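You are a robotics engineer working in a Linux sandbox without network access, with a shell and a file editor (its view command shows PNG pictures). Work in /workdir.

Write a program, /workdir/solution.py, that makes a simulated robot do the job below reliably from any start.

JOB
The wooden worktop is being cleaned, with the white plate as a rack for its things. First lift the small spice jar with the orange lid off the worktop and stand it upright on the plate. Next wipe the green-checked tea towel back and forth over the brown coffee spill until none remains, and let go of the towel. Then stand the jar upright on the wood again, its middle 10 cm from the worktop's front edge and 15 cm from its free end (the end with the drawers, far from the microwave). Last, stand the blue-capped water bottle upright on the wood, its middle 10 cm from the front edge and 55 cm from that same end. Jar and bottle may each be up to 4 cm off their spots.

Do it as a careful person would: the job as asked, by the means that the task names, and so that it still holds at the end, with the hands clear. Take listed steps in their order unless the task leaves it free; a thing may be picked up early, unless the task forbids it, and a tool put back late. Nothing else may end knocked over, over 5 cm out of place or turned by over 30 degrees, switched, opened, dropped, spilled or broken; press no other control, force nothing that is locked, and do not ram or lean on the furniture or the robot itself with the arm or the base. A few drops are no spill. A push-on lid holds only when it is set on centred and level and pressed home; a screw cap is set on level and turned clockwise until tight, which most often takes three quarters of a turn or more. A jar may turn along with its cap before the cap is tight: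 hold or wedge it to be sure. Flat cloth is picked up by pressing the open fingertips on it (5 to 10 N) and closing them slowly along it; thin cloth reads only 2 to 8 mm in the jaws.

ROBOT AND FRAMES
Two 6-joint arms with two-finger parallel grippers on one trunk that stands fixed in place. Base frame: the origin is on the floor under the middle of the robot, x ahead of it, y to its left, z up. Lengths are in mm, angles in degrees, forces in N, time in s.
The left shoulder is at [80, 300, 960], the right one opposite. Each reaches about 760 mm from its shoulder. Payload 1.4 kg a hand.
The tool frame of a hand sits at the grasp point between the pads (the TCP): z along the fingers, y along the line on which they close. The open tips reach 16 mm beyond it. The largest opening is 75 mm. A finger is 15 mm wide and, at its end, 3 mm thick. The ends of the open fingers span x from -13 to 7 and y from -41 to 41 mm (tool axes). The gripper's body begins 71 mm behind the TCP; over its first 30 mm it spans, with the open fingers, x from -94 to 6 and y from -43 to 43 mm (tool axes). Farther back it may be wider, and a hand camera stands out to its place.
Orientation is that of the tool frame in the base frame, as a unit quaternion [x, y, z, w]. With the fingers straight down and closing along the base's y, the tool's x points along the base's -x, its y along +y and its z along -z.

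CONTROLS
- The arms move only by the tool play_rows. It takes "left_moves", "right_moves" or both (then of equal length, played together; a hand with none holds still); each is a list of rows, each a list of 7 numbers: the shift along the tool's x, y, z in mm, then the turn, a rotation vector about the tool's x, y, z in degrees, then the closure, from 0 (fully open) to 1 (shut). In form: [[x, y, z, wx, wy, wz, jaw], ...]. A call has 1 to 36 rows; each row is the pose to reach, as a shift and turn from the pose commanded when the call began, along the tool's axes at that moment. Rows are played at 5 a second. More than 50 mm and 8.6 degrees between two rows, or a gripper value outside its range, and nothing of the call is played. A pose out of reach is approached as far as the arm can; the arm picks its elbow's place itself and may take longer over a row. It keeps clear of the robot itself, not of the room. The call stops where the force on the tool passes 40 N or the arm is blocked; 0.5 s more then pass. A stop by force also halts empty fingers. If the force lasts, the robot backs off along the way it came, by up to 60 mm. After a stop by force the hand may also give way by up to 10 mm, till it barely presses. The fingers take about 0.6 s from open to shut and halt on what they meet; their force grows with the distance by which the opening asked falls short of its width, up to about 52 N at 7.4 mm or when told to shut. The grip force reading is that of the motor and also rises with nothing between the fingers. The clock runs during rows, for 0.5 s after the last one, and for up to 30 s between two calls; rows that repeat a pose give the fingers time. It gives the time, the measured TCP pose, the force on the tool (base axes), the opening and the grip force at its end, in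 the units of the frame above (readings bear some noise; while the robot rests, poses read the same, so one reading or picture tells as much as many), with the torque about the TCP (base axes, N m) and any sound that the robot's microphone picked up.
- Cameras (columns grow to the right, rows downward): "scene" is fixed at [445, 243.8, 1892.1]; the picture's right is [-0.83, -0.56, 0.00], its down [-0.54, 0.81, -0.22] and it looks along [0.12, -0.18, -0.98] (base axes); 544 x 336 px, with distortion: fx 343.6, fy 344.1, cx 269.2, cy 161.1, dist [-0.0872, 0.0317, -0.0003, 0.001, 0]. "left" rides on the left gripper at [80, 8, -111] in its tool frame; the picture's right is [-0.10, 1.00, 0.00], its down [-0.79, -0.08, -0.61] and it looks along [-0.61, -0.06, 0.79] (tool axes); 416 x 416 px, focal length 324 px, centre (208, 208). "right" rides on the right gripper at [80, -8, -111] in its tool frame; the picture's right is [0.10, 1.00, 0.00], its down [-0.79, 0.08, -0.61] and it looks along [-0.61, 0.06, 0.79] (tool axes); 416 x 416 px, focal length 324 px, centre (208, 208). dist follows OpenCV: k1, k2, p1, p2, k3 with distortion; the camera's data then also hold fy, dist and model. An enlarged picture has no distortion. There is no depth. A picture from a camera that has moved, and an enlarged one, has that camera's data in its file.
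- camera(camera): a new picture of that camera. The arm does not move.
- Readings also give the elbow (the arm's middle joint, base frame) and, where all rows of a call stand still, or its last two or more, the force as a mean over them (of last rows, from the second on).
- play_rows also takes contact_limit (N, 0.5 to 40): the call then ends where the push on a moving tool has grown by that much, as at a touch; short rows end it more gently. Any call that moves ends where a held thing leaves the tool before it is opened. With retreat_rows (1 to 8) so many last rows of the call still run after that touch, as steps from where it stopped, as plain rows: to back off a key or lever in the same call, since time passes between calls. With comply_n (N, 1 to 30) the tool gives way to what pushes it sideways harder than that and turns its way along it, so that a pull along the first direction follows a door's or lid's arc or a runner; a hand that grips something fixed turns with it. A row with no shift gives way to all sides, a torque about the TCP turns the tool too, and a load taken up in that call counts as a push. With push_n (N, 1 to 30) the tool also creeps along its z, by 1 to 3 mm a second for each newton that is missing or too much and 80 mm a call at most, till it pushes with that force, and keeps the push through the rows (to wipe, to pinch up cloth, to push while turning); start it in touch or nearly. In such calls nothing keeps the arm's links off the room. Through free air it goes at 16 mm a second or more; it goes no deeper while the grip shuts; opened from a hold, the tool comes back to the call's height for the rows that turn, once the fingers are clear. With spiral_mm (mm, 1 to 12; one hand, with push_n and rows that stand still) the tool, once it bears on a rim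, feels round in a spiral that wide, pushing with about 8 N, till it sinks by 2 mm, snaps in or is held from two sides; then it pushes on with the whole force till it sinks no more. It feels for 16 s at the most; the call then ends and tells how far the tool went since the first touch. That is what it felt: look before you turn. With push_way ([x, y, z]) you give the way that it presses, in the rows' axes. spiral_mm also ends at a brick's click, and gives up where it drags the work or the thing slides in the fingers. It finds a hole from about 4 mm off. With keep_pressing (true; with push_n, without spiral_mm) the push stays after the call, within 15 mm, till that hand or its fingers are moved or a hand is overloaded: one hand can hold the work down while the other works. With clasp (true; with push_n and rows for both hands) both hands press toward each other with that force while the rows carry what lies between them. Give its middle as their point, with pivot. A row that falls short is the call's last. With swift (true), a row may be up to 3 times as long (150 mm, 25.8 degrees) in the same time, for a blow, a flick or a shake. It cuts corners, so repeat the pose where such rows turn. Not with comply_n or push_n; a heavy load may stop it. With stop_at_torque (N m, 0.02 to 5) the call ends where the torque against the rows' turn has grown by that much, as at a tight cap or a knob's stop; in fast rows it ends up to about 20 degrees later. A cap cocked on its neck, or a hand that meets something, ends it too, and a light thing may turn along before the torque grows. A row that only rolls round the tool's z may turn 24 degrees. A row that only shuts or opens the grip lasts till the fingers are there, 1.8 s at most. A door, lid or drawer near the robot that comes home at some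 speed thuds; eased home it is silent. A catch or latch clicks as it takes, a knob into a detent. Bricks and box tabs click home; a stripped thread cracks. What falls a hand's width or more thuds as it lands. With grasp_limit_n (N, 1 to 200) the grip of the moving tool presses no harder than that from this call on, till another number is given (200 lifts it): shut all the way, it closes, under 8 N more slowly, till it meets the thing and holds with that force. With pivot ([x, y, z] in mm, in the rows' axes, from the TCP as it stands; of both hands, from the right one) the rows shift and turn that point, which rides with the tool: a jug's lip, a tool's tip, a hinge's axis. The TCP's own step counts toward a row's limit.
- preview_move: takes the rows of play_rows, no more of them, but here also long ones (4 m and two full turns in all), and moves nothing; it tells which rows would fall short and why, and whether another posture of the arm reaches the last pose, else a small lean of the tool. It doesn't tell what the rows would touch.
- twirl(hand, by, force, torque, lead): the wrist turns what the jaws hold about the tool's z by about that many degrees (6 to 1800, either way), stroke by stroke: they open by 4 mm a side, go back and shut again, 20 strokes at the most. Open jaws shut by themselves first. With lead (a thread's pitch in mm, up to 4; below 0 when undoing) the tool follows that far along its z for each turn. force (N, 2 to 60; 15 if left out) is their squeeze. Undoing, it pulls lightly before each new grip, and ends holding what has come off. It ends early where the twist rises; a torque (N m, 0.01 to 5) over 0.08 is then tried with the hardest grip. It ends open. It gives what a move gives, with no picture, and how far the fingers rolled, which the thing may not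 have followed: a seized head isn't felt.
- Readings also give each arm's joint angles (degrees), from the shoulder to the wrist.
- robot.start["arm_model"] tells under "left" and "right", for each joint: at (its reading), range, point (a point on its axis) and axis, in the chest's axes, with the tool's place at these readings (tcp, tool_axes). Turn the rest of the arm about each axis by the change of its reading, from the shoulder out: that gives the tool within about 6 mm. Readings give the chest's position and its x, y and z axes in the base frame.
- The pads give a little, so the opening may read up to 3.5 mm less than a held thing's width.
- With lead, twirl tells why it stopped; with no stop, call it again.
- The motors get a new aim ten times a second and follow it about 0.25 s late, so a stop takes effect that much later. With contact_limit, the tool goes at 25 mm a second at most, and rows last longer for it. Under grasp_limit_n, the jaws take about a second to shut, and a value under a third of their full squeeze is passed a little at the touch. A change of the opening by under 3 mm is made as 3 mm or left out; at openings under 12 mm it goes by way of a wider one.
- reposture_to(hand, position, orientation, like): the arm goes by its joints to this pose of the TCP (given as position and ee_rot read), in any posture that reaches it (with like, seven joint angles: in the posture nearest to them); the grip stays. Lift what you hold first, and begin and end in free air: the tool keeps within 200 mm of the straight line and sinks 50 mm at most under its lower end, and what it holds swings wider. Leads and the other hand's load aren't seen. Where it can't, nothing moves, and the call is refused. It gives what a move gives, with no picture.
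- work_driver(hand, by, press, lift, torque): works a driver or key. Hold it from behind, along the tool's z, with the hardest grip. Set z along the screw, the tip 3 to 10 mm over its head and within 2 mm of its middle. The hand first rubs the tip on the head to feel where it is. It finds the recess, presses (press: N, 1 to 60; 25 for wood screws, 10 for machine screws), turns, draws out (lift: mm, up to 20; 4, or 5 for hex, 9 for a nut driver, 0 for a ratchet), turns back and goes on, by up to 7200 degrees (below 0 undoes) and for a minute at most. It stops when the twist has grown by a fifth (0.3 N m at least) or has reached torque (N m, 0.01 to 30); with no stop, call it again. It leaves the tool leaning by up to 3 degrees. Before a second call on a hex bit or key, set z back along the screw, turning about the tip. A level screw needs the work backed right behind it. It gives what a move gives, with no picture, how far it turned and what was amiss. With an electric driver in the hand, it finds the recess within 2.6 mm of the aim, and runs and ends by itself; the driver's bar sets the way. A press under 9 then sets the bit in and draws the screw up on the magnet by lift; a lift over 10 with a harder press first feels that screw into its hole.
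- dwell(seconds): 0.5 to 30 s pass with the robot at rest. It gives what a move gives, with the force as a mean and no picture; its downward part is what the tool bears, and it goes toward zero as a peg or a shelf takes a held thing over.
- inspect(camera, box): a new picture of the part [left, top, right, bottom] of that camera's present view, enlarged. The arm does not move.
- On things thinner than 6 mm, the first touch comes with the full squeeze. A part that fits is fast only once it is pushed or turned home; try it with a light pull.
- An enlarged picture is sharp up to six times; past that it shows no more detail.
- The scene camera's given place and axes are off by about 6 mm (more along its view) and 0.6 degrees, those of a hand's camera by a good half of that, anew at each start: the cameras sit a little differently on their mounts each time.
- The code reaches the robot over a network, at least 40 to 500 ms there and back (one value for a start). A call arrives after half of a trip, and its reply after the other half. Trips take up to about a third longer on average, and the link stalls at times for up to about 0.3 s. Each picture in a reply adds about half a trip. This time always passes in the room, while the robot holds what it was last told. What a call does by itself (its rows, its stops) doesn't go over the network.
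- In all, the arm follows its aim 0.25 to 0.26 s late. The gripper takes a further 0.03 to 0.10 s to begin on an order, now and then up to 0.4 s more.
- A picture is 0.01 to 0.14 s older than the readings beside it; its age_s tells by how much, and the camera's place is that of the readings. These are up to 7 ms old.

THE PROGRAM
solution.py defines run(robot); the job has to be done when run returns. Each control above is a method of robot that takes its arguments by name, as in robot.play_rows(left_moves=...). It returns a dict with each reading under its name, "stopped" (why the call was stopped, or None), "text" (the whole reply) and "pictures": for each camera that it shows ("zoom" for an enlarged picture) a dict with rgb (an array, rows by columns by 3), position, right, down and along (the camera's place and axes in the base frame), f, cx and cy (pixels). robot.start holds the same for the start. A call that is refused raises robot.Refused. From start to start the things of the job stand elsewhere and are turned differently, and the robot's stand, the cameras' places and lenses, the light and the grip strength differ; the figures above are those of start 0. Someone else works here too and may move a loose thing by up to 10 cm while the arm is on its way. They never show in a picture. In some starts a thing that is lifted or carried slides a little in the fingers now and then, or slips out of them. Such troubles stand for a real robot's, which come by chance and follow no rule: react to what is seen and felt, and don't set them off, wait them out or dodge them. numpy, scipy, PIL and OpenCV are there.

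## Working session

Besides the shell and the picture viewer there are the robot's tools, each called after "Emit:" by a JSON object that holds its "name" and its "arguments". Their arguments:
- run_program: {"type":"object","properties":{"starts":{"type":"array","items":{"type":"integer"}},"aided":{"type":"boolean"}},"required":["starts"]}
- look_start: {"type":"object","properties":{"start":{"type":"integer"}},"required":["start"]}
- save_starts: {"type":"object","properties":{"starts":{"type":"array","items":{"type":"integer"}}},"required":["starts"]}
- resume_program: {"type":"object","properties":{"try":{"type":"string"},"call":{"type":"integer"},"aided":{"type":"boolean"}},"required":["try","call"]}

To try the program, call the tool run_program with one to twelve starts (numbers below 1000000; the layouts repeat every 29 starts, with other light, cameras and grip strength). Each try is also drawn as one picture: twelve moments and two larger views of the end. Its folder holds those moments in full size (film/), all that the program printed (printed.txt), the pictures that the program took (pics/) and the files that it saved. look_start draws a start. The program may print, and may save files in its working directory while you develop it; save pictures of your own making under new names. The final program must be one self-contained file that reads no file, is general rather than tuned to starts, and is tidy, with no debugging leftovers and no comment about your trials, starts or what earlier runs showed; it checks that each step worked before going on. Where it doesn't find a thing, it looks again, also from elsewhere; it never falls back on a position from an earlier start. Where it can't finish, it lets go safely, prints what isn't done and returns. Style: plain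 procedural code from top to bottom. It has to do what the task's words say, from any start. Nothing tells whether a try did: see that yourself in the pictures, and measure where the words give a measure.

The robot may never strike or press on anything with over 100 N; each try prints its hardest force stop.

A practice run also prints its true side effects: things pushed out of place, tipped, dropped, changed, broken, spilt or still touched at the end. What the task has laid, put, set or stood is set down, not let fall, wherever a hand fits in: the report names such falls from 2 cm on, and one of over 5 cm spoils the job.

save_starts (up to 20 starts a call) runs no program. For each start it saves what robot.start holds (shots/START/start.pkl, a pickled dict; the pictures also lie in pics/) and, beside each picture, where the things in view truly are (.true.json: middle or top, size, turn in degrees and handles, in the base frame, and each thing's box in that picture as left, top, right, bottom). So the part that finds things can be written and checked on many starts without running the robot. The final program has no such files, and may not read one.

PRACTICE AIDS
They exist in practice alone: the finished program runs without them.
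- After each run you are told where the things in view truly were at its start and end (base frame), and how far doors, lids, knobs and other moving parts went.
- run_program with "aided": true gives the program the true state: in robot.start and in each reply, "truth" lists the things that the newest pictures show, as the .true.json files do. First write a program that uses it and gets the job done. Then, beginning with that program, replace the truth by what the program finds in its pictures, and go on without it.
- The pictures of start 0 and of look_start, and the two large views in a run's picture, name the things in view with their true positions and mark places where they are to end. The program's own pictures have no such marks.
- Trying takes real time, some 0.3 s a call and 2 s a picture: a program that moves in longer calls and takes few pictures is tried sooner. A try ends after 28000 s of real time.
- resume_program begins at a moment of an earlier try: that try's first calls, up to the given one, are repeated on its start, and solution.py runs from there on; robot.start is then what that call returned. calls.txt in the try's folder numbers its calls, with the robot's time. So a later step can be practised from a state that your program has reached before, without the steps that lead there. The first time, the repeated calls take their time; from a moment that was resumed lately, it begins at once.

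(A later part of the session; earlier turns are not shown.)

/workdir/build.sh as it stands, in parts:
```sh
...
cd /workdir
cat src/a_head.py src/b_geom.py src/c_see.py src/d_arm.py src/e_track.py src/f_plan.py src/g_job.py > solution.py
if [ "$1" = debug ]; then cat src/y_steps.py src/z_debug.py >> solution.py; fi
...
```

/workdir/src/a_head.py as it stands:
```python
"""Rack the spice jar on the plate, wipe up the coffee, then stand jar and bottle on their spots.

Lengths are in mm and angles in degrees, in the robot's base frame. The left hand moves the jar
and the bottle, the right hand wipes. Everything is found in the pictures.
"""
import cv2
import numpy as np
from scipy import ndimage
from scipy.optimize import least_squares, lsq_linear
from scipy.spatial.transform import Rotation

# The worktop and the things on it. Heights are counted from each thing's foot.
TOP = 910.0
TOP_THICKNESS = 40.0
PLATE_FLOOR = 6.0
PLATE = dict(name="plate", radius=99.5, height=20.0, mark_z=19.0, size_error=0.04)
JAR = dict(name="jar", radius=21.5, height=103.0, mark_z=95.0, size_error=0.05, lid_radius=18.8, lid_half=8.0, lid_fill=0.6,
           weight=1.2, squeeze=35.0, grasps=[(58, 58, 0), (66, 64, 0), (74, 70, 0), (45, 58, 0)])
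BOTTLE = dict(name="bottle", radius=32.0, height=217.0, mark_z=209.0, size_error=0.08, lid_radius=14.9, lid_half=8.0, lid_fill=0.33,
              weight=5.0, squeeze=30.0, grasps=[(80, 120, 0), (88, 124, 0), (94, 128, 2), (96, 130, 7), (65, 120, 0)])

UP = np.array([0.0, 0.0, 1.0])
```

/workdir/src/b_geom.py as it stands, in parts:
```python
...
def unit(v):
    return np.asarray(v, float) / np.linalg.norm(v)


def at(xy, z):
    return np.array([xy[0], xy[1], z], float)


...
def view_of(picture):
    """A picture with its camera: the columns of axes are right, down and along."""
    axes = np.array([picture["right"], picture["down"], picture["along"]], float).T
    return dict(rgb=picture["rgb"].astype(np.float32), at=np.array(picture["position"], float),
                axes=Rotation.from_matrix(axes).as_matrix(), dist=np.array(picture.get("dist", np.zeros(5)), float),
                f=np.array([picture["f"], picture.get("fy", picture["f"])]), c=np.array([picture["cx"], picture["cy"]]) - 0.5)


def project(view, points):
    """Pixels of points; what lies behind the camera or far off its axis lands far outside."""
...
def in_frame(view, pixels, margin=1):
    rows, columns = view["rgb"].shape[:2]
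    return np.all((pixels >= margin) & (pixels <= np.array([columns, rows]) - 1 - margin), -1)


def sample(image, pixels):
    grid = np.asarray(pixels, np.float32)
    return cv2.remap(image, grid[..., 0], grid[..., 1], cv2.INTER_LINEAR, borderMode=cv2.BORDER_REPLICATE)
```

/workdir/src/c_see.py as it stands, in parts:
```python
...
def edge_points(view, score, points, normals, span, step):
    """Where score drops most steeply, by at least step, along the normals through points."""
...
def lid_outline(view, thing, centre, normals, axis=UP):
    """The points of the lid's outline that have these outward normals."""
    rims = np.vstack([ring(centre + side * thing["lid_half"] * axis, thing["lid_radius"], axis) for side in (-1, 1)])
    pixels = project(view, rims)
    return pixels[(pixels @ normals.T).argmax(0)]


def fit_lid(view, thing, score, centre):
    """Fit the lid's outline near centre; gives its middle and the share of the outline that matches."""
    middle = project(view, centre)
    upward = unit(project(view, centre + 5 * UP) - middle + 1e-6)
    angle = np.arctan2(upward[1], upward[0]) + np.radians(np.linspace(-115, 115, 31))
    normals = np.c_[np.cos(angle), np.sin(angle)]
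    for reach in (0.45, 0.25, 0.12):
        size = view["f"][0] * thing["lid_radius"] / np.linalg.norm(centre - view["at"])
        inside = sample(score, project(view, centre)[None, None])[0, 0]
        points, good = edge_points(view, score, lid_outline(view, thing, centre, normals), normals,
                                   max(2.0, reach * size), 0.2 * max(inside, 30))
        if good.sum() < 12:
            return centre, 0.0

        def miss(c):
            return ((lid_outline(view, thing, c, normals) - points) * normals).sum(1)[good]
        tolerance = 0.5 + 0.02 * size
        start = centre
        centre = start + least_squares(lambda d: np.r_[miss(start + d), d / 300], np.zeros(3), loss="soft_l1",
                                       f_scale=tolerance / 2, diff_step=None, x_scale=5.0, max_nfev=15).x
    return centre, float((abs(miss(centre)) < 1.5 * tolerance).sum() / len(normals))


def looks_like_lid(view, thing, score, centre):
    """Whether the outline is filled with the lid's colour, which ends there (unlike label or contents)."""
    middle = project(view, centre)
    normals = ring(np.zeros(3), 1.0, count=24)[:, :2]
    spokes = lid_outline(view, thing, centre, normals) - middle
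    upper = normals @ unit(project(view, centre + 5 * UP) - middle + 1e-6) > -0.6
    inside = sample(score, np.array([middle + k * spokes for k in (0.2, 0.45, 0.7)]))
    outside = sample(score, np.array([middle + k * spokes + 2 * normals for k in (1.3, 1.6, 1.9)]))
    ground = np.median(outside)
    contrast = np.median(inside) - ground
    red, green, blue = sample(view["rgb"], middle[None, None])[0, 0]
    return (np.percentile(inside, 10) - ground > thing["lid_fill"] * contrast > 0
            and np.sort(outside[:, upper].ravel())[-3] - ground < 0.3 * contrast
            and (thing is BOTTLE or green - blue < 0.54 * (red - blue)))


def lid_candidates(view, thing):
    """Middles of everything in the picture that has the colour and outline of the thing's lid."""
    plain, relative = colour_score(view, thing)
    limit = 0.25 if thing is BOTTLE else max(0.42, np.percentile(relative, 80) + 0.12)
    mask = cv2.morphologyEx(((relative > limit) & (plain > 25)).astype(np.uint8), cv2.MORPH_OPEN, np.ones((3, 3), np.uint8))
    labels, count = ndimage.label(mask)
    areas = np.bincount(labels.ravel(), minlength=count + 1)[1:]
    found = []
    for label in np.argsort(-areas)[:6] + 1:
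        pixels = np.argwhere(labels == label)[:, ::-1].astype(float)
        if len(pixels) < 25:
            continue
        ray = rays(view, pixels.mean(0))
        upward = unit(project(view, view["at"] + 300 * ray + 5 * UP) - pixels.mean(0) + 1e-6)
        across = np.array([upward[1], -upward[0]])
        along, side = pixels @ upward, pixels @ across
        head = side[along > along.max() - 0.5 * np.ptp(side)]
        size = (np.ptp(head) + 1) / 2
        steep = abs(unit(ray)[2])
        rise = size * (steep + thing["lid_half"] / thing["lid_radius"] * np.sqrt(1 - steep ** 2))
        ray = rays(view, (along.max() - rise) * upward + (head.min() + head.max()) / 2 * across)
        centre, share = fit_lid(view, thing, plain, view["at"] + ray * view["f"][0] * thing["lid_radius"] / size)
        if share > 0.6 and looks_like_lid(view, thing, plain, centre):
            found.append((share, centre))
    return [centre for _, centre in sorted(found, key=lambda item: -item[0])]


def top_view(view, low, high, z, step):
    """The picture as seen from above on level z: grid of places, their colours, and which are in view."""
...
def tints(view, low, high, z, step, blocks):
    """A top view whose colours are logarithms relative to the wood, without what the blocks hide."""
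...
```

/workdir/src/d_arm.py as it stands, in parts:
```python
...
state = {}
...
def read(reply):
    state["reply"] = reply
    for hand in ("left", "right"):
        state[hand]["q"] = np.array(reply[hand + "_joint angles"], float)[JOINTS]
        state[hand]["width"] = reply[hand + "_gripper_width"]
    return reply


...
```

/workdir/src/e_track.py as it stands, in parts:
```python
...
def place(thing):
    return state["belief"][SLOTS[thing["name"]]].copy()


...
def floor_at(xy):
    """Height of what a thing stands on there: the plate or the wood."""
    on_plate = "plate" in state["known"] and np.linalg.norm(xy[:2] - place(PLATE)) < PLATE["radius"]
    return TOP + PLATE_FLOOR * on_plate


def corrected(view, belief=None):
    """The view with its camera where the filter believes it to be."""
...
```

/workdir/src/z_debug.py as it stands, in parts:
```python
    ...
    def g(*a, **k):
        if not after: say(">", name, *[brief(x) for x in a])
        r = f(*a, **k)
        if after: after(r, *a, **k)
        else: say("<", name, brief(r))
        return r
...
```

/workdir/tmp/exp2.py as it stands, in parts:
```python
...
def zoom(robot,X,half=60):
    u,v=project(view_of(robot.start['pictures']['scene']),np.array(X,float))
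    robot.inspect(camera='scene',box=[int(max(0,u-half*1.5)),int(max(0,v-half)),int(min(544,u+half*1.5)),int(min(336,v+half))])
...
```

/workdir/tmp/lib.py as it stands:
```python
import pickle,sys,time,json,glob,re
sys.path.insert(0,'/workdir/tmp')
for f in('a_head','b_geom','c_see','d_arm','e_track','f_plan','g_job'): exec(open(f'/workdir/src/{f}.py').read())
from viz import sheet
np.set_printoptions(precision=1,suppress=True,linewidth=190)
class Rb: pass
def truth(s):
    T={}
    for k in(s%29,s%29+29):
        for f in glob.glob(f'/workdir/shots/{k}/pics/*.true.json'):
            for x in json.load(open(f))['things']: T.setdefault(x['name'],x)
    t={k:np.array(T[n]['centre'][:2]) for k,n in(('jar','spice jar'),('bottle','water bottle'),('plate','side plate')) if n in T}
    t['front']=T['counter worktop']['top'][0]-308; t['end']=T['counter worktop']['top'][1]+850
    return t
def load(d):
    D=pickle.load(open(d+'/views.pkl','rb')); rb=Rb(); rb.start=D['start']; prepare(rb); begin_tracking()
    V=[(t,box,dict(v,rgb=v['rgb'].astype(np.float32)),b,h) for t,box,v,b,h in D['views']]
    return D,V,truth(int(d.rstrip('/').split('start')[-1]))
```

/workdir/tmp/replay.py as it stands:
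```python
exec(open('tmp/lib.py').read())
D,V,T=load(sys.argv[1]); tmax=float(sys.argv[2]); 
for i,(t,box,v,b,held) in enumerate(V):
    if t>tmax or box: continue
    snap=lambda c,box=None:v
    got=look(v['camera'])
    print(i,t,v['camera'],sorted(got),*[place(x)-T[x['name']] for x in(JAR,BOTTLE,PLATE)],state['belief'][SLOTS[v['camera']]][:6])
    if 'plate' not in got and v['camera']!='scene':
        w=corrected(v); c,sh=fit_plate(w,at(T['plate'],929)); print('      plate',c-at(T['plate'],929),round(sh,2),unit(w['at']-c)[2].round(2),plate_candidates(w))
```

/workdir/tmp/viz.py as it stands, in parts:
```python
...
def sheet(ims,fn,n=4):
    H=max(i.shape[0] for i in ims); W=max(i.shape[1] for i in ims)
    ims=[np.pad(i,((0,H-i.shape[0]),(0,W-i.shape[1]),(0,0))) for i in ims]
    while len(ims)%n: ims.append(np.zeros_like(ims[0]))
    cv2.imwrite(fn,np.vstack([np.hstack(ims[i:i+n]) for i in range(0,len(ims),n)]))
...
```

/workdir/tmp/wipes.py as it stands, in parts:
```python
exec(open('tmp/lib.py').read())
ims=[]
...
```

View /workdir/tmp/v.png

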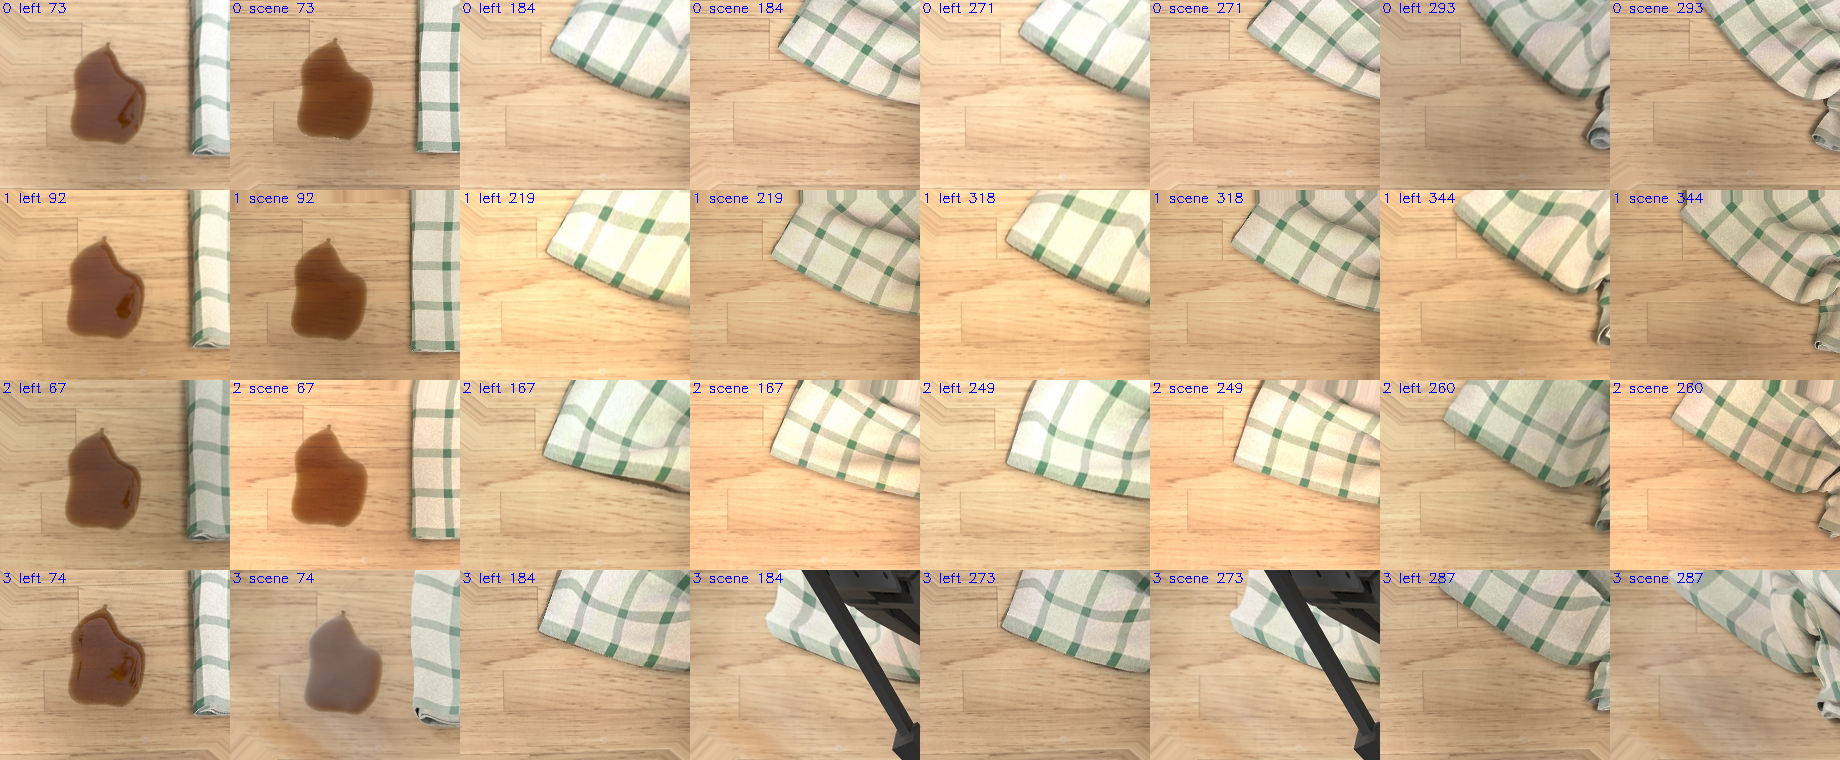

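```bash
cd /workdir && for s in 0 2 3; do echo "== $s"; awk '/> pick_up bottle/{f=1} f' runs/012_start$s/log.txt | grep -v "look scene" | sed -n '1p;9,40p' | cut -c1-140 | awk 'NR<27'; done; cat > tmp/held.py <<'EOF'
exec(open('tmp/lib.py').read())
ims=[]
for d in sys.argv[2:]:
    D,V,T=load(d)
    for t,box,v,b,held in V:
        if held==sys.argv[1] and v['camera']!='scene':
            im=v['rgb'][::-1,::-1,::-1].astype(np.uint8)[:,60:-60].copy(); im=cv2.resize(im,None,fx=.8,fy=.8,interpolation=cv2.INTER_AREA); cv2.putText(im,'%s %d'%(d.split('start')[-1],t),(2,12),0,.5,(0,255,255),1); ims.append(im)
sheet(ims,'tmp/v.png',8)
EOF
python3 tmp/held.py bottle runs/012_start{0,2,3}
```

```text
== 0
 349.3 > pick_up bottle {'hand': 'left', 'yaw': -16.0, 'pitch': 94, 'grip_height': 128, 'short': 2}
 364.9    mv l True aim [ 721.8  110.1 1064.1] err [ 1.1  3.1 -2.4] [0.2 0.5 0.5] F [5.2, -1.8, -1.3] w 75.0 0.1  
 368.3    mv l True aim [ 721.8  110.1 1064.1] err [0.4 1.2 0. ] [ 0.1 -0.1 -0.2] F [8.7, -3.1, 1.2] w 75.0 0.0  
 368.3    look left ['bottle'] [635.4 333.9] [787.8  91.2] [766.7 111.8] [0.7 0.1 0.2 0.1 2.3 1.7]
 370.8    mv l True aim [ 785.8   91.8 1044. ] err [1.  3.9 1.9] [ 0.1 -0.1  0.1] F [-15.4, 4.1, -0.8] w 75.0 0.1  
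 371.9    mv l True aim [ 785.8   91.8 1044. ] err [-0.1 -0.7  0.6] [ 0.1 -0.1 -0.1] F [-3.7, 1.1, 1.6] w 75.0 0.0  
 374.6    mv l None aim [ 785.8   91.8 1044. ] err [-0.5 -3.5 -0.3] [-0.1 -0.5 -0. ] F [-4.2, 1.5, 1.1] w 54.8 26.5  
 376.3    mv l None aim [ 785.8   91.8 1044. ] err [-0.5 -3.2 -1.6] [-0.  -0.3  0.1] F [-4.7, 1.7, -0.7] w 74.8 0.0  
 379.0    mv l True aim [ 680.1  122.1 1077. ] err [-1.4 -1.4 -3.3] [0.2 0.3 0.1] F [9.4, -2.7, -0.3] w 74.8 0.1  
 379.0 < pick_up False
 379.0 > search bottle
 379.0    look left ['bottle'] [635.  333.9] [787.4  91.3] [766.4 111.9] [ 0.7  0.1  0.1 -0.   2.6  1.6]
 379.0 < search None
 379.0 > plan_grasp bottle [635.6 -69.8]
 379.0 < plan_grasp {'hand': 'left', 'yaw': -16.0, 'pitch': 94, 'grip_height': 128, 'short': 2}
 379.0 > pick_up bottle {'hand': 'left', 'yaw': -16.0, 'pitch': 94, 'grip_height': 128, 'short': 2}
 381.0    mv l True aim [ 610.6  142.  1098.6] err [ 0.1 -3.5 -0.4] [-0.1 -0.1 -0.1] F [4.2, -0.3, 0.3] w 74.8 0.0  
 381.0    look left [] [635.  333.9] [787.4  91.3] [766.4 111.9] [ 0.7  0.1  0.1 -0.   2.6  1.6]
 383.8    mv l True aim [ 673.   124.1 1079.1] err [-0.6 -3.4  0.9] [-0.  -0.3 -0. ] F [-5.5, 2.2, -0.4] w 74.8 0.1  
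 383.8    look left ['bottle'] [634.8 333.9] [787.   91.3] [766.2 111.9] [ 0.7  0.1  0.1 -0.1  2.7  1.6]
 386.1    mv l True aim [ 720.7  110.4 1064.1] err [-1.8 -3.9  0.7] [ 0.1 -0.1 -0.3] F [-8.7, 2.7, -0.5] w 74.8 0.0  
 389.5    mv l True aim [ 720.7  110.4 1064.1] err [ 0.1  1.  -3.2] [0.  0.4 0. ] F [-5.6, 1.9, 0.1] w 74.8 0.0  
 389.5    look left ['bottle'] [634.6 333.9] [787.   91.4] [766.2 111.9] [ 0.8  0.1  0.1 -0.2  2.7  1.5]
 391.2    mv l True aim [ 720.7  110.4 1064.1] err [ 0.4  1.5 -2.8] [ 0.1  0.3 -0.1] F [-5.6, 0.7, 0.6] w 74.8 0.1  
 392.3    mv l True aim [ 720.7  110.4 1064.1] err [ 0.  -1.5 -0.2] [ 0.1  0.1 -0.2] F [-7.2, 1.8, -0.7] w 74.8 0.1  
 392.3    look left [] [634.6 333.9] [787.   91.4] [766.2 111.9] [ 0.8  0.1  0.1 -0.2  2.7  1.5]
== 2
 307.6 > pick_up bottle {'hand': 'left', 'yaw': -12.0, 'pitch': 80, 'grip_height': 120, 'short': 0}
 321.7    mv l True aim [ 708.6  162.4 1056.1] err [2.  4.7 0.7] [0.2 0.  0.7] F [6.0, -1.4, 1.2] w 74.9 0.0  
 326.8    mv l False aim [ 708.6  162.4 1056.1] err [-0.4 -2.2 -1.8] [ 0.1 -0.  -0.3] F [0.1, 0.1, 2.4] w 74.9 0.1  
 326.8    look left ['bottle'] [578.6 383.3] [773.9 148.4] [751.6 169.1] [-0.8  0.1  0.3  2.5  0.1 -3.6]
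 329.0    mv l True aim [ 773.9  148.4 1036. ] err [-0.9 -1.5  2.3] [-0.  -0.3 -0.2] F [-17.9, 4.6, -3.2] w 74.9 0.2  
 331.1    mv l True aim [ 773.9  148.4 1036. ] err [-1.6 -0.8 -0.6] [0.1 0.7 0.1] F [14.3, -3.1, 2.0] w 74.9 0.1  
 333.1    mv l None aim [ 773.9  148.4 1036. ] err [-1.3  3.8 -5.2] [0.6 1.2 1.2] F [5.0, -0.6, -1.0] w 55.4 27.5  
 333.1 < pick_up True
 333.1 > carry bottle {'hand': 'left', 'yaw': -12.0, 'pitch': 80, 'grip_height': 120, 'short': 0} [577.7 -15. ]
 335.4    mv l True aim [ 772.   152.3 1059.5] err [ -0.2  -1.5 -11.2] [0.1 1.1 0.2] F [-4.3, 1.1, -4.8] w 55.4 27.3  
 339.5    mv l True aim [ 772.   152.3 1059.5] err [ 0.4 -1.8 -0.2] [ 0.  -0.2  0.1] F [2.4, -0.3, -3.7] w 55.4 27.1  
 345.8    mv l True aim [ 577.7  -11.  1059.8] err [ 1.5 -2.9  6.5] [-0.8 -1.   0.1] F [5.6, -3.3, -2.3] w 55.4 26.7  
 346.8    mv l True aim [ 577.7  -11.  1059.8] err [ 0.5  1.6 -1. ] [-0.3 -0.1  0.3] F [7.8, -5.1, -1.6] w 55.4 27.2  
 346.8 < carry None
 346.8 > set_down bottle {'hand': 'left', 'yaw': -12.0, 'pitch': 80, 'grip_height': 120, 'short': 0}
 348.4    mv l True aim [ 577.7  -11.  1054.8] err [2.4 2.  7.6] [-0.4 -1.1  0.3] F [3.5, -2.8, -2.1] w 55.4 27.5  
 350.6    mv l True aim [ 577.7  -11.  1060.3] err [ -8.5   7.8 -31.8] [ 3.3  5.4 -0.2] F [-1.4, 0.0, -3.8] w 55.4 27.3  
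 352.3    mv l None aim [ 577.7  -11.  1060.3] err [ -1.6   3.7 -13.4] [ 1.4  2.1 -0.2] F [-1.1, -0.2, -2.6] w 74.9 0.0  
 355.1    mv l True aim [ 476.4   47.6 1097.4] err [ 1.1  1.4 -0.8] [ 0.3 -0.1  0.1] F [4.0, -1.2, 1.1] w 74.9 0.1  
 355.1 < set_down None
 355.1 > search bottle
 355.1    look left [] [578.5 383.3] [577.7 -15. ] [751.6 169.1] [-0.8  0.1  0.3  2.5  0.1 -3.7]
 355.1 < search None
 355.1 > plan_grasp bottle [577.7 -15. ]
 355.1 < plan_grasp {'hand': 'left', 'yaw': -30.9, 'pitch': 80, 'grip_height': 120, 'short': 0}
 355.1 > pick_up bottle {'hand': 'left', 'yaw': -30.9, 'pitch': 80, 'grip_height': 120, 'short': 0}
== 3
 337.9 > pick_up bottle {'hand': 'left', 'yaw': -16.9, 'pitch': 80, 'grip_height': 120, 'short': 0}
 350.8    mv l True aim [ 657.2  119.3 1056.1] err [-0.4  0.5 -1.4] [0.  0.  0.2] F [1.0, -1.2, -0.8] w 75.1 0.0  
 350.8    mv l True aim [ 657.2  119.3 1056.1] err [-0.4  0.5 -1.4] [0.  0.  0.2] F [1.0, -1.2, -0.8] w 75.1 0.0  
 350.8    look left ['bottle'] [589.4 338.9] [721. 100.] [701.9 118. ] [-0.9 -0.1  0.2 -0.4 -0.7 -2.8]
 353.5    mv l True aim [ 721.  100. 1036.] err [-0.1  2.1  1.5] [-0.1 -0.1  0.2] F [-7.6, 2.3, -1.7] w 75.1 0.0  
 357.1    mv l True aim [ 721.  100. 1036.] err [ 0.1 -0.2 -2. ] [-0.2  0.1 -0.2] F [-6.7, 2.4, -3.5] w 75.1 0.1  
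 359.4    mv l None aim [ 721.  100. 1036.] err [0.2 0.3 1.4] [-0.3  0.2 -0.3] F [2.2, -0.7, 0.1] w 55.1 26.8  
 359.4 < pick_up True
 359.4 > carry bottle {'hand': 'left', 'yaw': -16.9, 'pitch': 80, 'grip_height': 120, 'short': 0} [586.4 -60.6]
 362.4    mv l True aim [ 721.2  100.3 1066.4] err [1.8 0.7 5.7] [-0.8 -0.7 -0. ] F [-7.8, 1.7, -8.6] w 55.1 26.9  
 364.9    mv l True aim [ 721.2  100.3 1066.4] err [-0.   1.9 -0.9] [ 0.1 -0.   0.3] F [8.0, -3.3, -3.3] w 55.1 26.5  
 370.4    mv l True aim [ 586.7  -60.3 1066.4] err [ 0.8 -2.7  5.3] [-0.7 -1.2 -0. ] F [3.9, -2.8, -6.4] w 55.1 27.0  
 370.4    mv l True aim [ 586.7  -60.3 1066.4] err [ 0.8 -2.7  5.3] [-0.7 -1.2 -0. ] F [3.9, -2.8, -6.4] w 55.1 27.0  
 370.4 < carry None
 370.4 > set_down bottle {'hand': 'left', 'yaw': -16.9, 'pitch': 80, 'grip_height': 120, 'short': 0}
 372.5    mv l True aim [ 586.7  -60.3 1061.4] err [-0.  -3.4  7.7] [-0.6 -1.4 -0.1] F [5.4, -2.9, -3.0] w 55.1 26.7  
 374.9    mv l True aim [ 586.7  -60.3 1067.1] err [ -9.4   2.7 -31.1] [ 3.6  4.8 -0.2] F [0.6, 0.7, -0.5] w 55.1 26.8  
 376.7    mv l None aim [ 586.7  -60.3 1067.1] err [ -4.   -1.  -14.8] [ 1.4  1.7 -0.2] F [0.0, 0.3, -1.5] w 75.1 0.0  
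 379.7    mv l True aim [ 490.6    6.4 1104.2] err [-1.3 -1.9 -0.5] [ 0.2 -0.2 -0.2] F [3.4, -2.7, 0.7] w 75.1 0.0  
 379.7 < set_down None
 379.7 > search bottle
 379.7    look left [] [589.4 338.9] [586.4 -60.6] [701.9 118. ] [-0.9 -0.1  0.2 -0.4 -0.7 -2.8]
 379.7 < search None
 379.7 > plan_grasp bottle [586.4 -60.6]
 379.7 < plan_grasp {'hand': 'left', 'yaw': -34.2, 'pitch': 80, 'grip_height': 120, 'short': 0}
 379.7 > pick_up bottle {'hand': 'left', 'yaw': -34.2, 'pitch': 80, 'grip_height': 120, 'short': 0}
```

View /workdir/tmp/v.png

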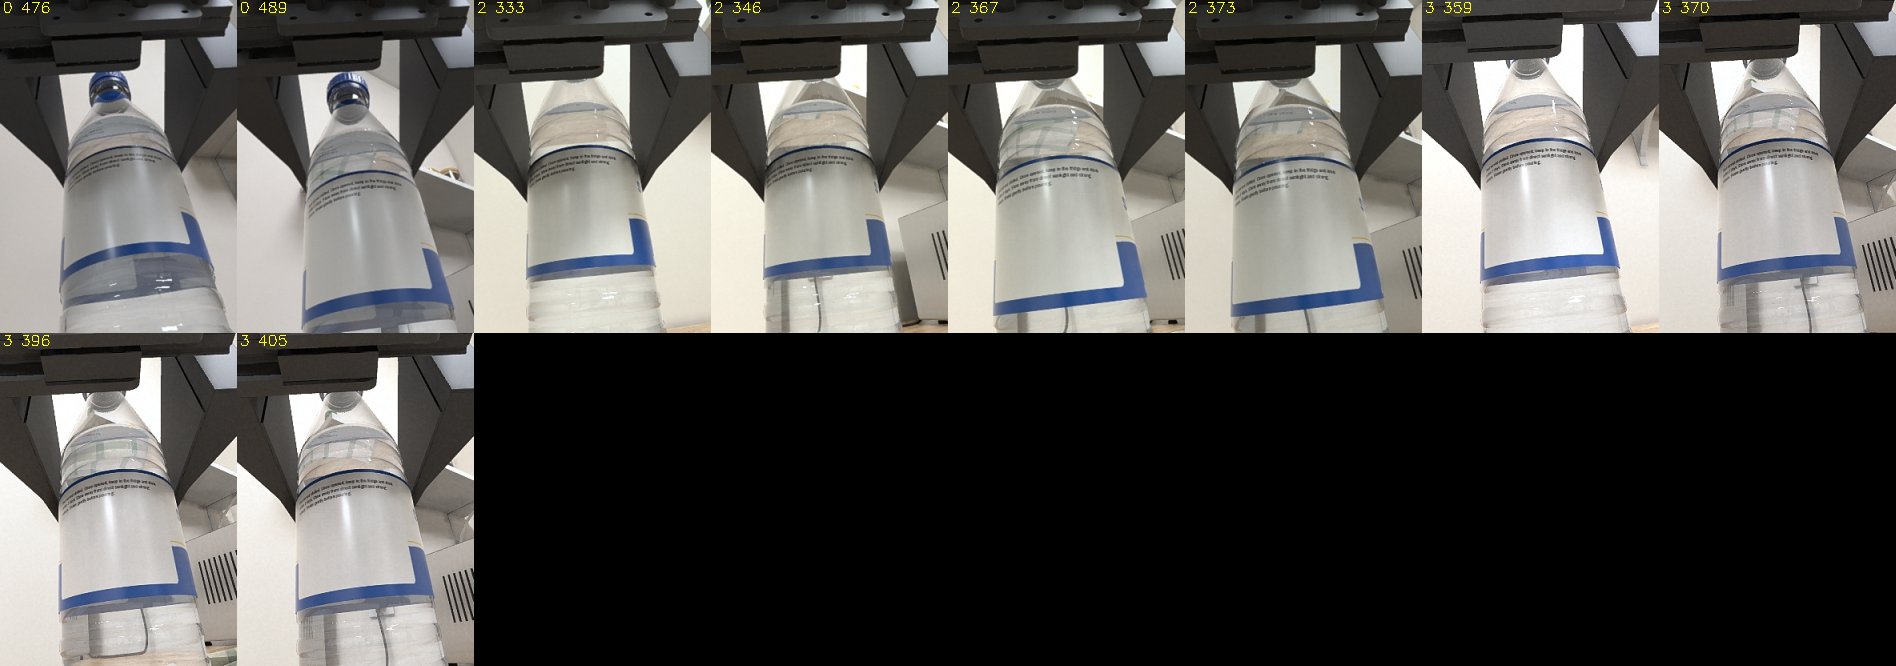

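```bash
cd /workdir && cat > tmp/tres.py <<'EOF'
exec(open('tmp/lib.py').read())
def stain_map(view, low, high, bl):
    places,tint,seen=tints(view,low,high,TOP,1.0,bl)
    red,green,blue=cv2.split(cv2.GaussianBlur(tint,(0,0),0.8))
    cloth=ndimage.binary_opening(seen&(green-red>0.085),iterations=3)
    free=seen&~ndimage.binary_dilation(cloth,iterations=12)
    score=(red-blue)-0.5*blue
    w=free.astype(np.float32)
    for _ in range(2):
        ground=cv2.GaussianBlur(score*w,(0,0),22)/(cv2.GaussianBlur(w,(0,0),22)+1e-6); w=(free&(score-ground<0.12)).astype(np.float32)
    return cv2.morphologyEx(((score-ground)*free).astype(np.float32),cv2.MORPH_OPEN,cv2.getStructuringElement(cv2.MORPH_ELLIPSE,(5,5))),free
ims=[]
def add(w,T,tag):
    lo,hi=(T['front']+25,T['end']-690),(T['front']+185,T['end']-500)
    s,free=stain_map(w,lo,hi,[]); pl,c,seen=top_view(w,lo,hi,910,1.0)
    a=c[::-1,::-1,::-1].astype(np.uint8).copy(); b=cv2.applyColorMap(np.clip(s[::-1,::-1]*600,0,255).astype(np.uint8),cv2.COLORMAP_JET)*free[::-1,::-1,None]
    cv2.putText(a,'%s %.2f'%(tag,s.max()),(2,12),0,.45,(255,0,0),1); ims.append(np.vstack([a,b]))
for f in sorted(glob.glob('runs/009_start1/pics/*zoom.png'))[1:]:
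    add(view_of(dict(json.load(open(f[:-4]+'.json')),rgb=cv2.imread(f)[:,:,::-1])),truth(1),'p')
for d in sys.argv[1:]:
    D,V,T=load(d)
    for t,box,v,b,held in [x for x in V if x[1]][2:7]: add(corrected(v,b),T,d.split('start')[-1]+v['camera'][0])
sheet(ims,'tmp/v.png',10)
EOF
python3 tmp/tres.py runs/012_start{0,1,2,3}; cp tmp/v.png tmp/v2.png
cat > tmp/tmiss.py <<'EOF'
exec(open('tmp/lib.py').read())
th=BOTTLE if sys.argv[1]=='bottle' else JAR; ims=[]; n=0
for d in sys.argv[2:]:
    D,V,T=load(d)
    for t,box,v,b,held in V:
        if box or held or t<8: continue
        state['belief']=b; state['known']={'plate'}; w=corrected(v,b); xy=place(th); X=at(xy,floor_at(xy)+th['mark_z']); m=project(w,X)
        if not in_frame(w,m,8): continue
        if sample(w['rgb'],m[None,None]).max()<70: continue
        n+=1; r=w['f'][0]*th['lid_radius']/np.linalg.norm(X-w['at'])
        cs=[c for c in lid_candidates(w,th) if np.linalg.norm(project(w,c)-m)<r*1.5]
        ok=[c for c in cs if np.linalg.norm(project(w,c)-m)<3+.1*r and abs(np.log(np.linalg.norm(c-w['at'])/np.linalg.norm(X-w['at'])))<.15]
        if ok: continue
        up=unit(project(w,X+5*UP)-m+1e-6); side=np.array([-up[1],up[0]]); R=max(r*2.5,8); g=np.linspace(-R,R,90)
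        im=sample(w['rgb'],m+g[None,:,None]*side-g[:,None,None]*up)[:,:,::-1].astype(np.uint8).copy(); im=np.pad(im,((12,0),(0,2),(0,0)))
        cv2.putText(im,'%s %d %s r%d %d'%(d.split('start')[-1],t,v['camera'][0],r,len(cs)),(0,9),0,.33,(0,255,255),1); ims.append(im)
print(len(ims),'missed of',n); sheet(ims[:100],'tmp/v.png',20)
EOF
python3 tmp/tmiss.py bottle runs/012_start{0,1,2,3}
```

```text
72 missed of 187
```

View /workdir/tmp/v2.png

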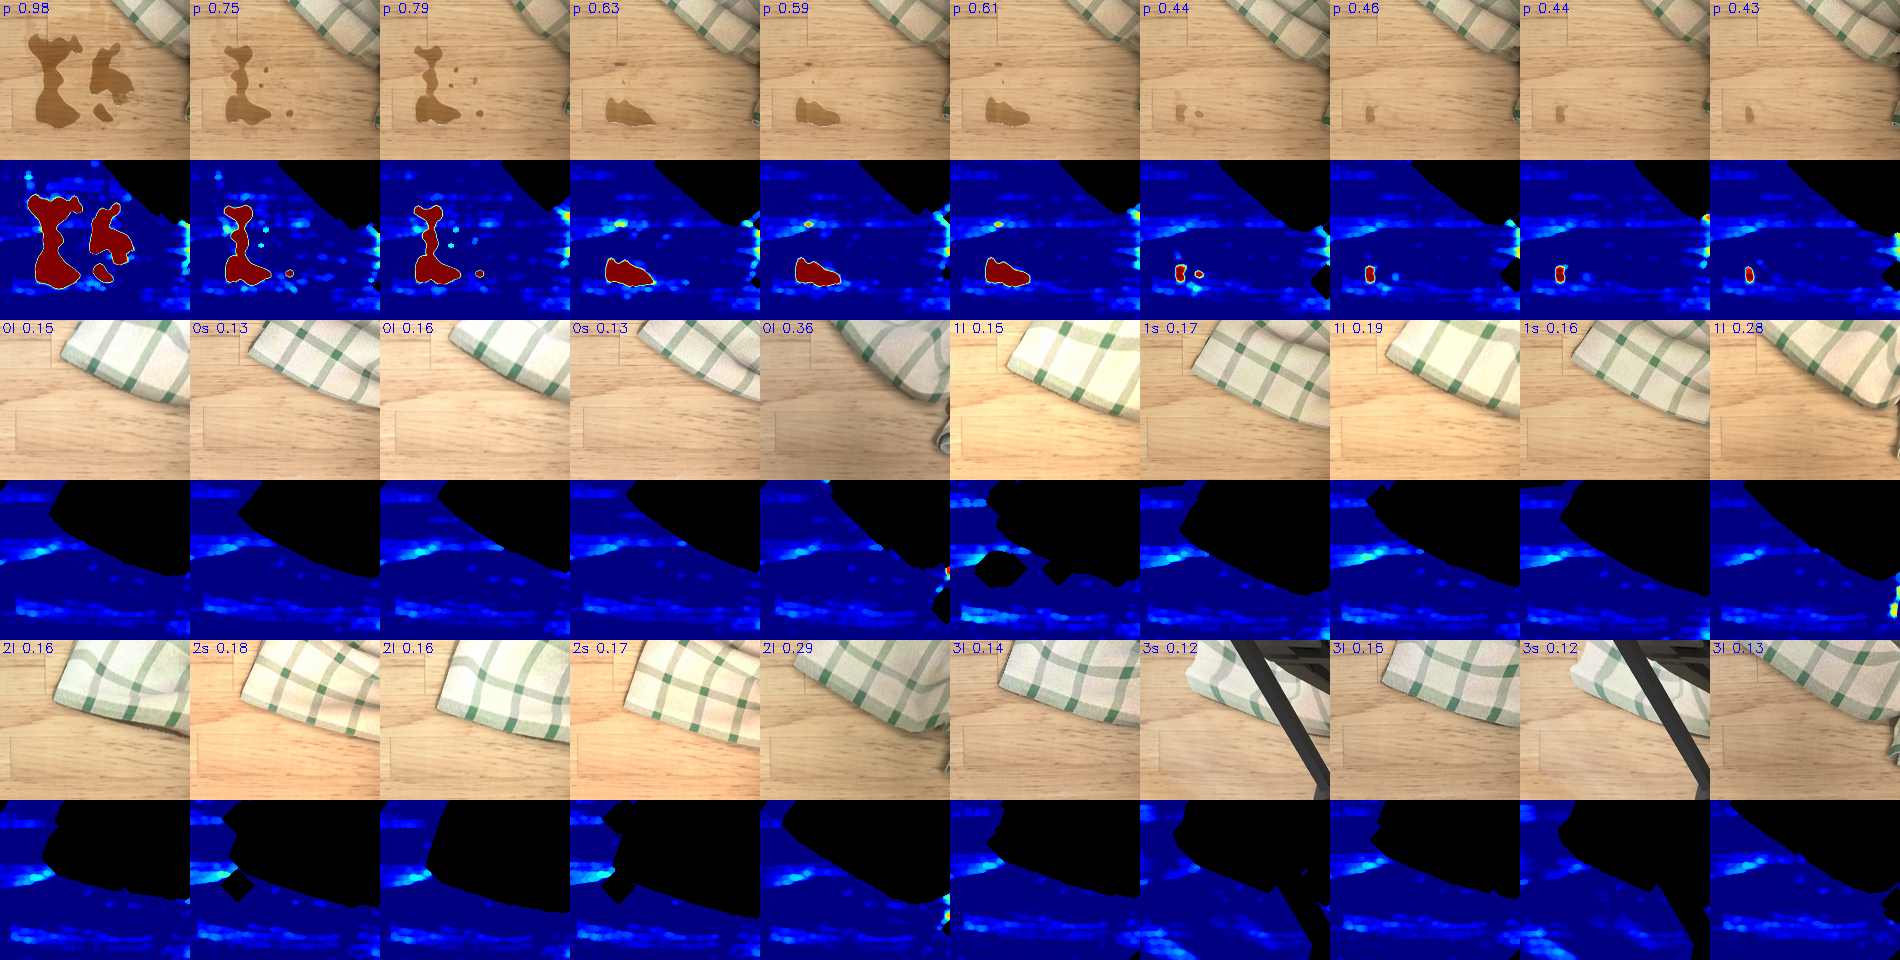

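View /workdir/tmp/v.png

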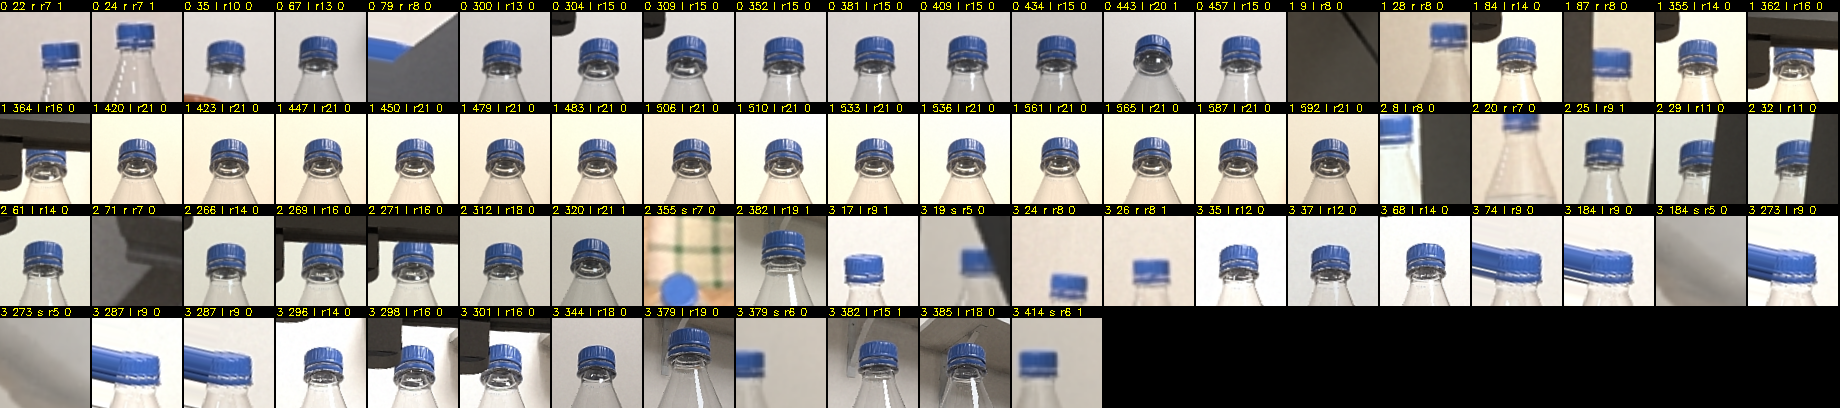

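```bash
cd /workdir && python3 - <<'EOF'
s=open('src/c_see.py').read()
s=s.replace('''        inside = sample(score, project(view, centre)[None, None])[0, 0]
        points, good = edge_points(view, score, lid_outline(view, thing, centre, normals), normals,
                                   max(2.0, reach * size), 0.2 * max(inside, 30))
''','''        outline = lid_outline(view, thing, centre, normals)
        inside = np.median(sample(score, (0.6 * outline + 0.4 * project(view, centre))[None]))
        points, good = edge_points(view, score, outline, normals, max(2.0, reach * size), 0.2 * max(inside, 30))
''')
a=s.index("    upper = normals @"); b=s.index("def lid_candidates(")
s=s[:a]+'''    upward = normals @ unit(project(view, centre + 5 * UP) - middle + 1e-6)
    within = np.array([middle + k * spokes[upward > 0.45] for k in (0.45, 0.6, 0.75)])
    inside = sample(score, within)
    outside = sample(score, np.array([middle + k * spokes + 2 * normals for k in (1.3, 1.6, 1.9)]))
    ground = np.median(outside)
    contrast = np.median(inside) - ground
    red, green, blue = np.median(sample(view["rgb"], within), (0, 1))
    return (contrast > 20 and np.percentile(inside, 10) - ground > 0.55 * contrast
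            and np.sort(outside[:, upward > -0.6].ravel())[-3] - ground < 0.3 * contrast
            and (thing is BOTTLE or green - blue < 0.54 * (red - blue)))


'''+s[b:]
s+='''

def find_stains(view, low, high, blocks):
    """The places between two corners, which of them show bare wood or coffee, and which show coffee."""
    places, tint, seen = tints(view, low, high, TOP, 1.0, blocks)
    red, green, blue = cv2.split(cv2.GaussianBlur(tint, (0, 0), 0.8))
    cloth = ndimage.binary_opening(seen & (green - red > 0.085) & (blue - green > 0.04), iterations=3)
    free = seen & (ndimage.distance_transform_edt(~cloth) > 20) if cloth.any() else seen
    brown, wood = red - 1.5 * blue, free
    for _ in range(2):
        ground = cv2.GaussianBlur(brown * wood, (0, 0), 22) / (cv2.GaussianBlur(wood.astype(np.float32), (0, 0), 22) + 1e-6)
        wood = free & (brown - ground < 0.12)
    spot = cv2.getStructuringElement(cv2.MORPH_ELLIPSE, (5, 5))
    return places[..., :2], free, ndimage.binary_opening(free & (brown - ground > 0.26) & (red - blue > 0.1), spot)
'''
open('src/c_see.py','w').write(s)
s=open('src/a_head.py').read()
s=s.replace(" lid_fill=0.6,","").replace(" lid_fill=0.33,","").replace("squeeze=35.0,","squeeze=35.0, held_width=42.0,").replace("squeeze=30.0,","squeeze=26.0, held_width=56.0,")
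open('src/a_head.py','w').write(s)
EOF
python3 tmp/tmiss.py bottle runs/012_start{0,1,2,3}; cp tmp/v.png tmp/v2.png; python3 tmp/tmiss.py jar runs/012_start{0,1,2,3}; python3 -c "
import cv2,numpy as np; cv2.imwrite('tmp/v.png',np.vstack([cv2.imread('tmp/v2.png'),cv2.imread('tmp/v.png')]))"; for s in 2 3; do python3 tmp/replay.py runs/012_start$s 50 | grep -v "   plate" | cut -c1-130; done
```

```text
51 missed of 187
24 missed of 130
0 0.0 scene ['bottle', 'jar', 'plate'] [-2.4  3.2] [-3.  3.] [-0.4  4.5] [ 0.   0.3  1.3 -0.   0.  -0. ]
1 8.0 scene ['bottle', 'jar', 'plate'] [-3.2  2.6] [-4.3  2.7] [-1.6  4. ] [ 0.   0.6  2.5 -0.1  0.1 -0. ]
2 8.0 left ['bottle', 'jar'] [-0.1  2.5] [-0.7  3.1] [2.  4.2] [ 0.2  0.2  0.3  1.5  0.3 -2.3]
3 10.3 left ['jar', 'plate'] [-1.4  3.9] [-1.9  4.3] [0.7 5.2] [ 0.3 -0.1  0.2  2.1  0.5 -2.1]
4 12.8 left ['bottle', 'jar', 'plate'] [-1.9  3.4] [-4.3  1.8] [-0.6  3.2] [-0.5  0.1  0.2  1.8  0.1 -3.2]
5 15.3 left ['bottle', 'jar', 'plate'] [-3.7  1.9] [-6.3  0.6] [-2.2  0.9] [-0.5  0.   0.1  2.2 -0.  -3.4]
6 16.9 scene ['bottle', 'jar', 'plate'] [-3.7  2.1] [-6.   0.9] [-2.3  1.4] [-0.1  1.5  2.7 -0.1  0.1  0.2]
7 16.9 right [] [-3.7  2.1] [-6.   0.9] [-2.3  1.4] [0. 0. 0. 0. 0. 0.]
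8 20.5 right ['bottle', 'jar'] [-2.8  3.1] [-4.3  1.8] [-1.   2.5] [ 0.1  0.3  0.5  1.8  1.9 -1.7]
9 22.4 right ['bottle', 'jar'] [-2.2  4. ] [-2.8  2.6] [-0.   3.5] [ 0.1 -0.   0.3  2.2  2.1 -1.6]
10 22.4 left ['bottle', 'jar', 'plate'] [-2.5  3.6] [-3.2  2.4] [-0.1  2.9] [-0.8  0.1 -0.1  2.2 -0.1 -3.6]
11 25.6 left ['bottle', 'jar'] [-5.2  5. ] [-6.   4.3] [-2.9  4.9] [-0.5 -0.3  0.7  2.2  0.  -3.4]
12 27.8 left ['bottle', 'jar'] [-5.2  5.2] [-5.7  4.6] [-2.6  5.2] [-0.4 -0.2  0.7  2.3  0.1 -3.3]
13 29.9 left ['jar'] [-5.3  5.2] [-5.6  4.7] [-2.6  5.3] [-0.4 -0.1  0.7  2.3  0.1 -3.3]
14 32.4 left ['jar'] [-5.4  5.1] [-5.7  4.5] [-2.7  5. ] [-0.5 -0.1  0.6  2.4  0.2 -3.3]
15 37.4 left ['jar'] [-4.8  5.3] [-5.2  4.3] [-2.1  4.9] [-0.6  0.2  0.4  2.5  0.1 -3.6]
16 45.1 left [] [-4.8  5.3] [-5.2  4.3] [-2.1  4.9] [-0.6  0.2  0.4  2.5  0.1 -3.6]
0 0.0 scene ['jar'] [26.9 39.4] [-715.  -90.] [-690. -110.] [-0.  -1.2 -0.3  0.2 -0.   0. ]
1 8.7 scene ['jar'] [27.2 39.9] [-715.  -90.] [-690. -110.] [-0.  -1.3 -0.3  0.2 -0.   0. ]
2 8.7 left ['plate'] [27.2 39.9] [-715.  -90.] [ 8.8 12.6] [ 0.  -0.1 -0.1 -0.2 -0.1  0.1]
3 11.8 left [] [27.2 39.9] [-715.  -90.] [ 9.  12.5] [ 0.  -0.1 -0.1 -0.2 -0.1  0.1]
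4 14.8 left ['bottle'] [27.2 39.9] [17.1 -4.3] [14.   2.1] [-0.  -0.1 -0.1 -0.2 -1.1  0.2]
5 17.9 left ['bottle', 'jar', 'plate'] [0.5 1.4] [-7.4  5.6] [4.8 0.1] [-0.4 -0.3 -0.2  0.  -0.9 -2.2]
6 19.9 scene ['jar'] [1.1 2.9] [-6.4  7.4] [5.6 2. ] [-0.1  1.2 -2.8 -0.1 -0.1 -0. ]
7 19.9 right [] [1.1 2.9] [-6.4  7.4] [5.6 2. ] [0. 0. 0. 0. 0. 0.]
8 24.2 right ['bottle', 'jar'] [4.2 4.9] [4.8 9.1] [12.  5.] [-0.1 -0.6 -0.5 -1.9  0.1 -3. ]
9 26.6 right ['bottle', 'jar'] [7.4 4.8] [7.4 8.8] [14.9  4.8] [ 0.6 -0.6 -0.6 -2.7  0.6 -2. ]
10 26.6 left ['bottle', 'jar', 'plate'] [7.2 4.6] [6.9 8.5] [13.7  4.4] [-1.   0.1 -0.2 -0.7 -0.9 -2.3]
11 30.5 left ['bottle', 'jar'] [4.4 6.1] [2.6 9.5] [10.1  5.7] [-0.9 -0.4  0.5 -0.7 -0.9 -2.5]
12 33.2 left ['bottle', 'jar'] [4.6 6.9] [ 3.8 10.8] [11.  7.] [-0.9 -0.4  0.6 -0.6 -0.8 -2.4]
13 35.8 left ['bottle', 'jar'] [4.9 6.8] [ 4.1 10.5] [11.3  6.9] [-0.9 -0.3  0.6 -0.6 -0.9 -2.5]
14 37.7 left ['bottle', 'jar'] [4.9 7. ] [ 4.3 10.7] [11.4  7. ] [-0.9 -0.3  0.6 -0.6 -0.9 -2.5]
15 43.1 left ['jar'] [5.2 7.2] [ 4.9 11.3] [12.   7.6] [-0.8 -0.2  0.5 -0.6 -0.8 -2.3]
```

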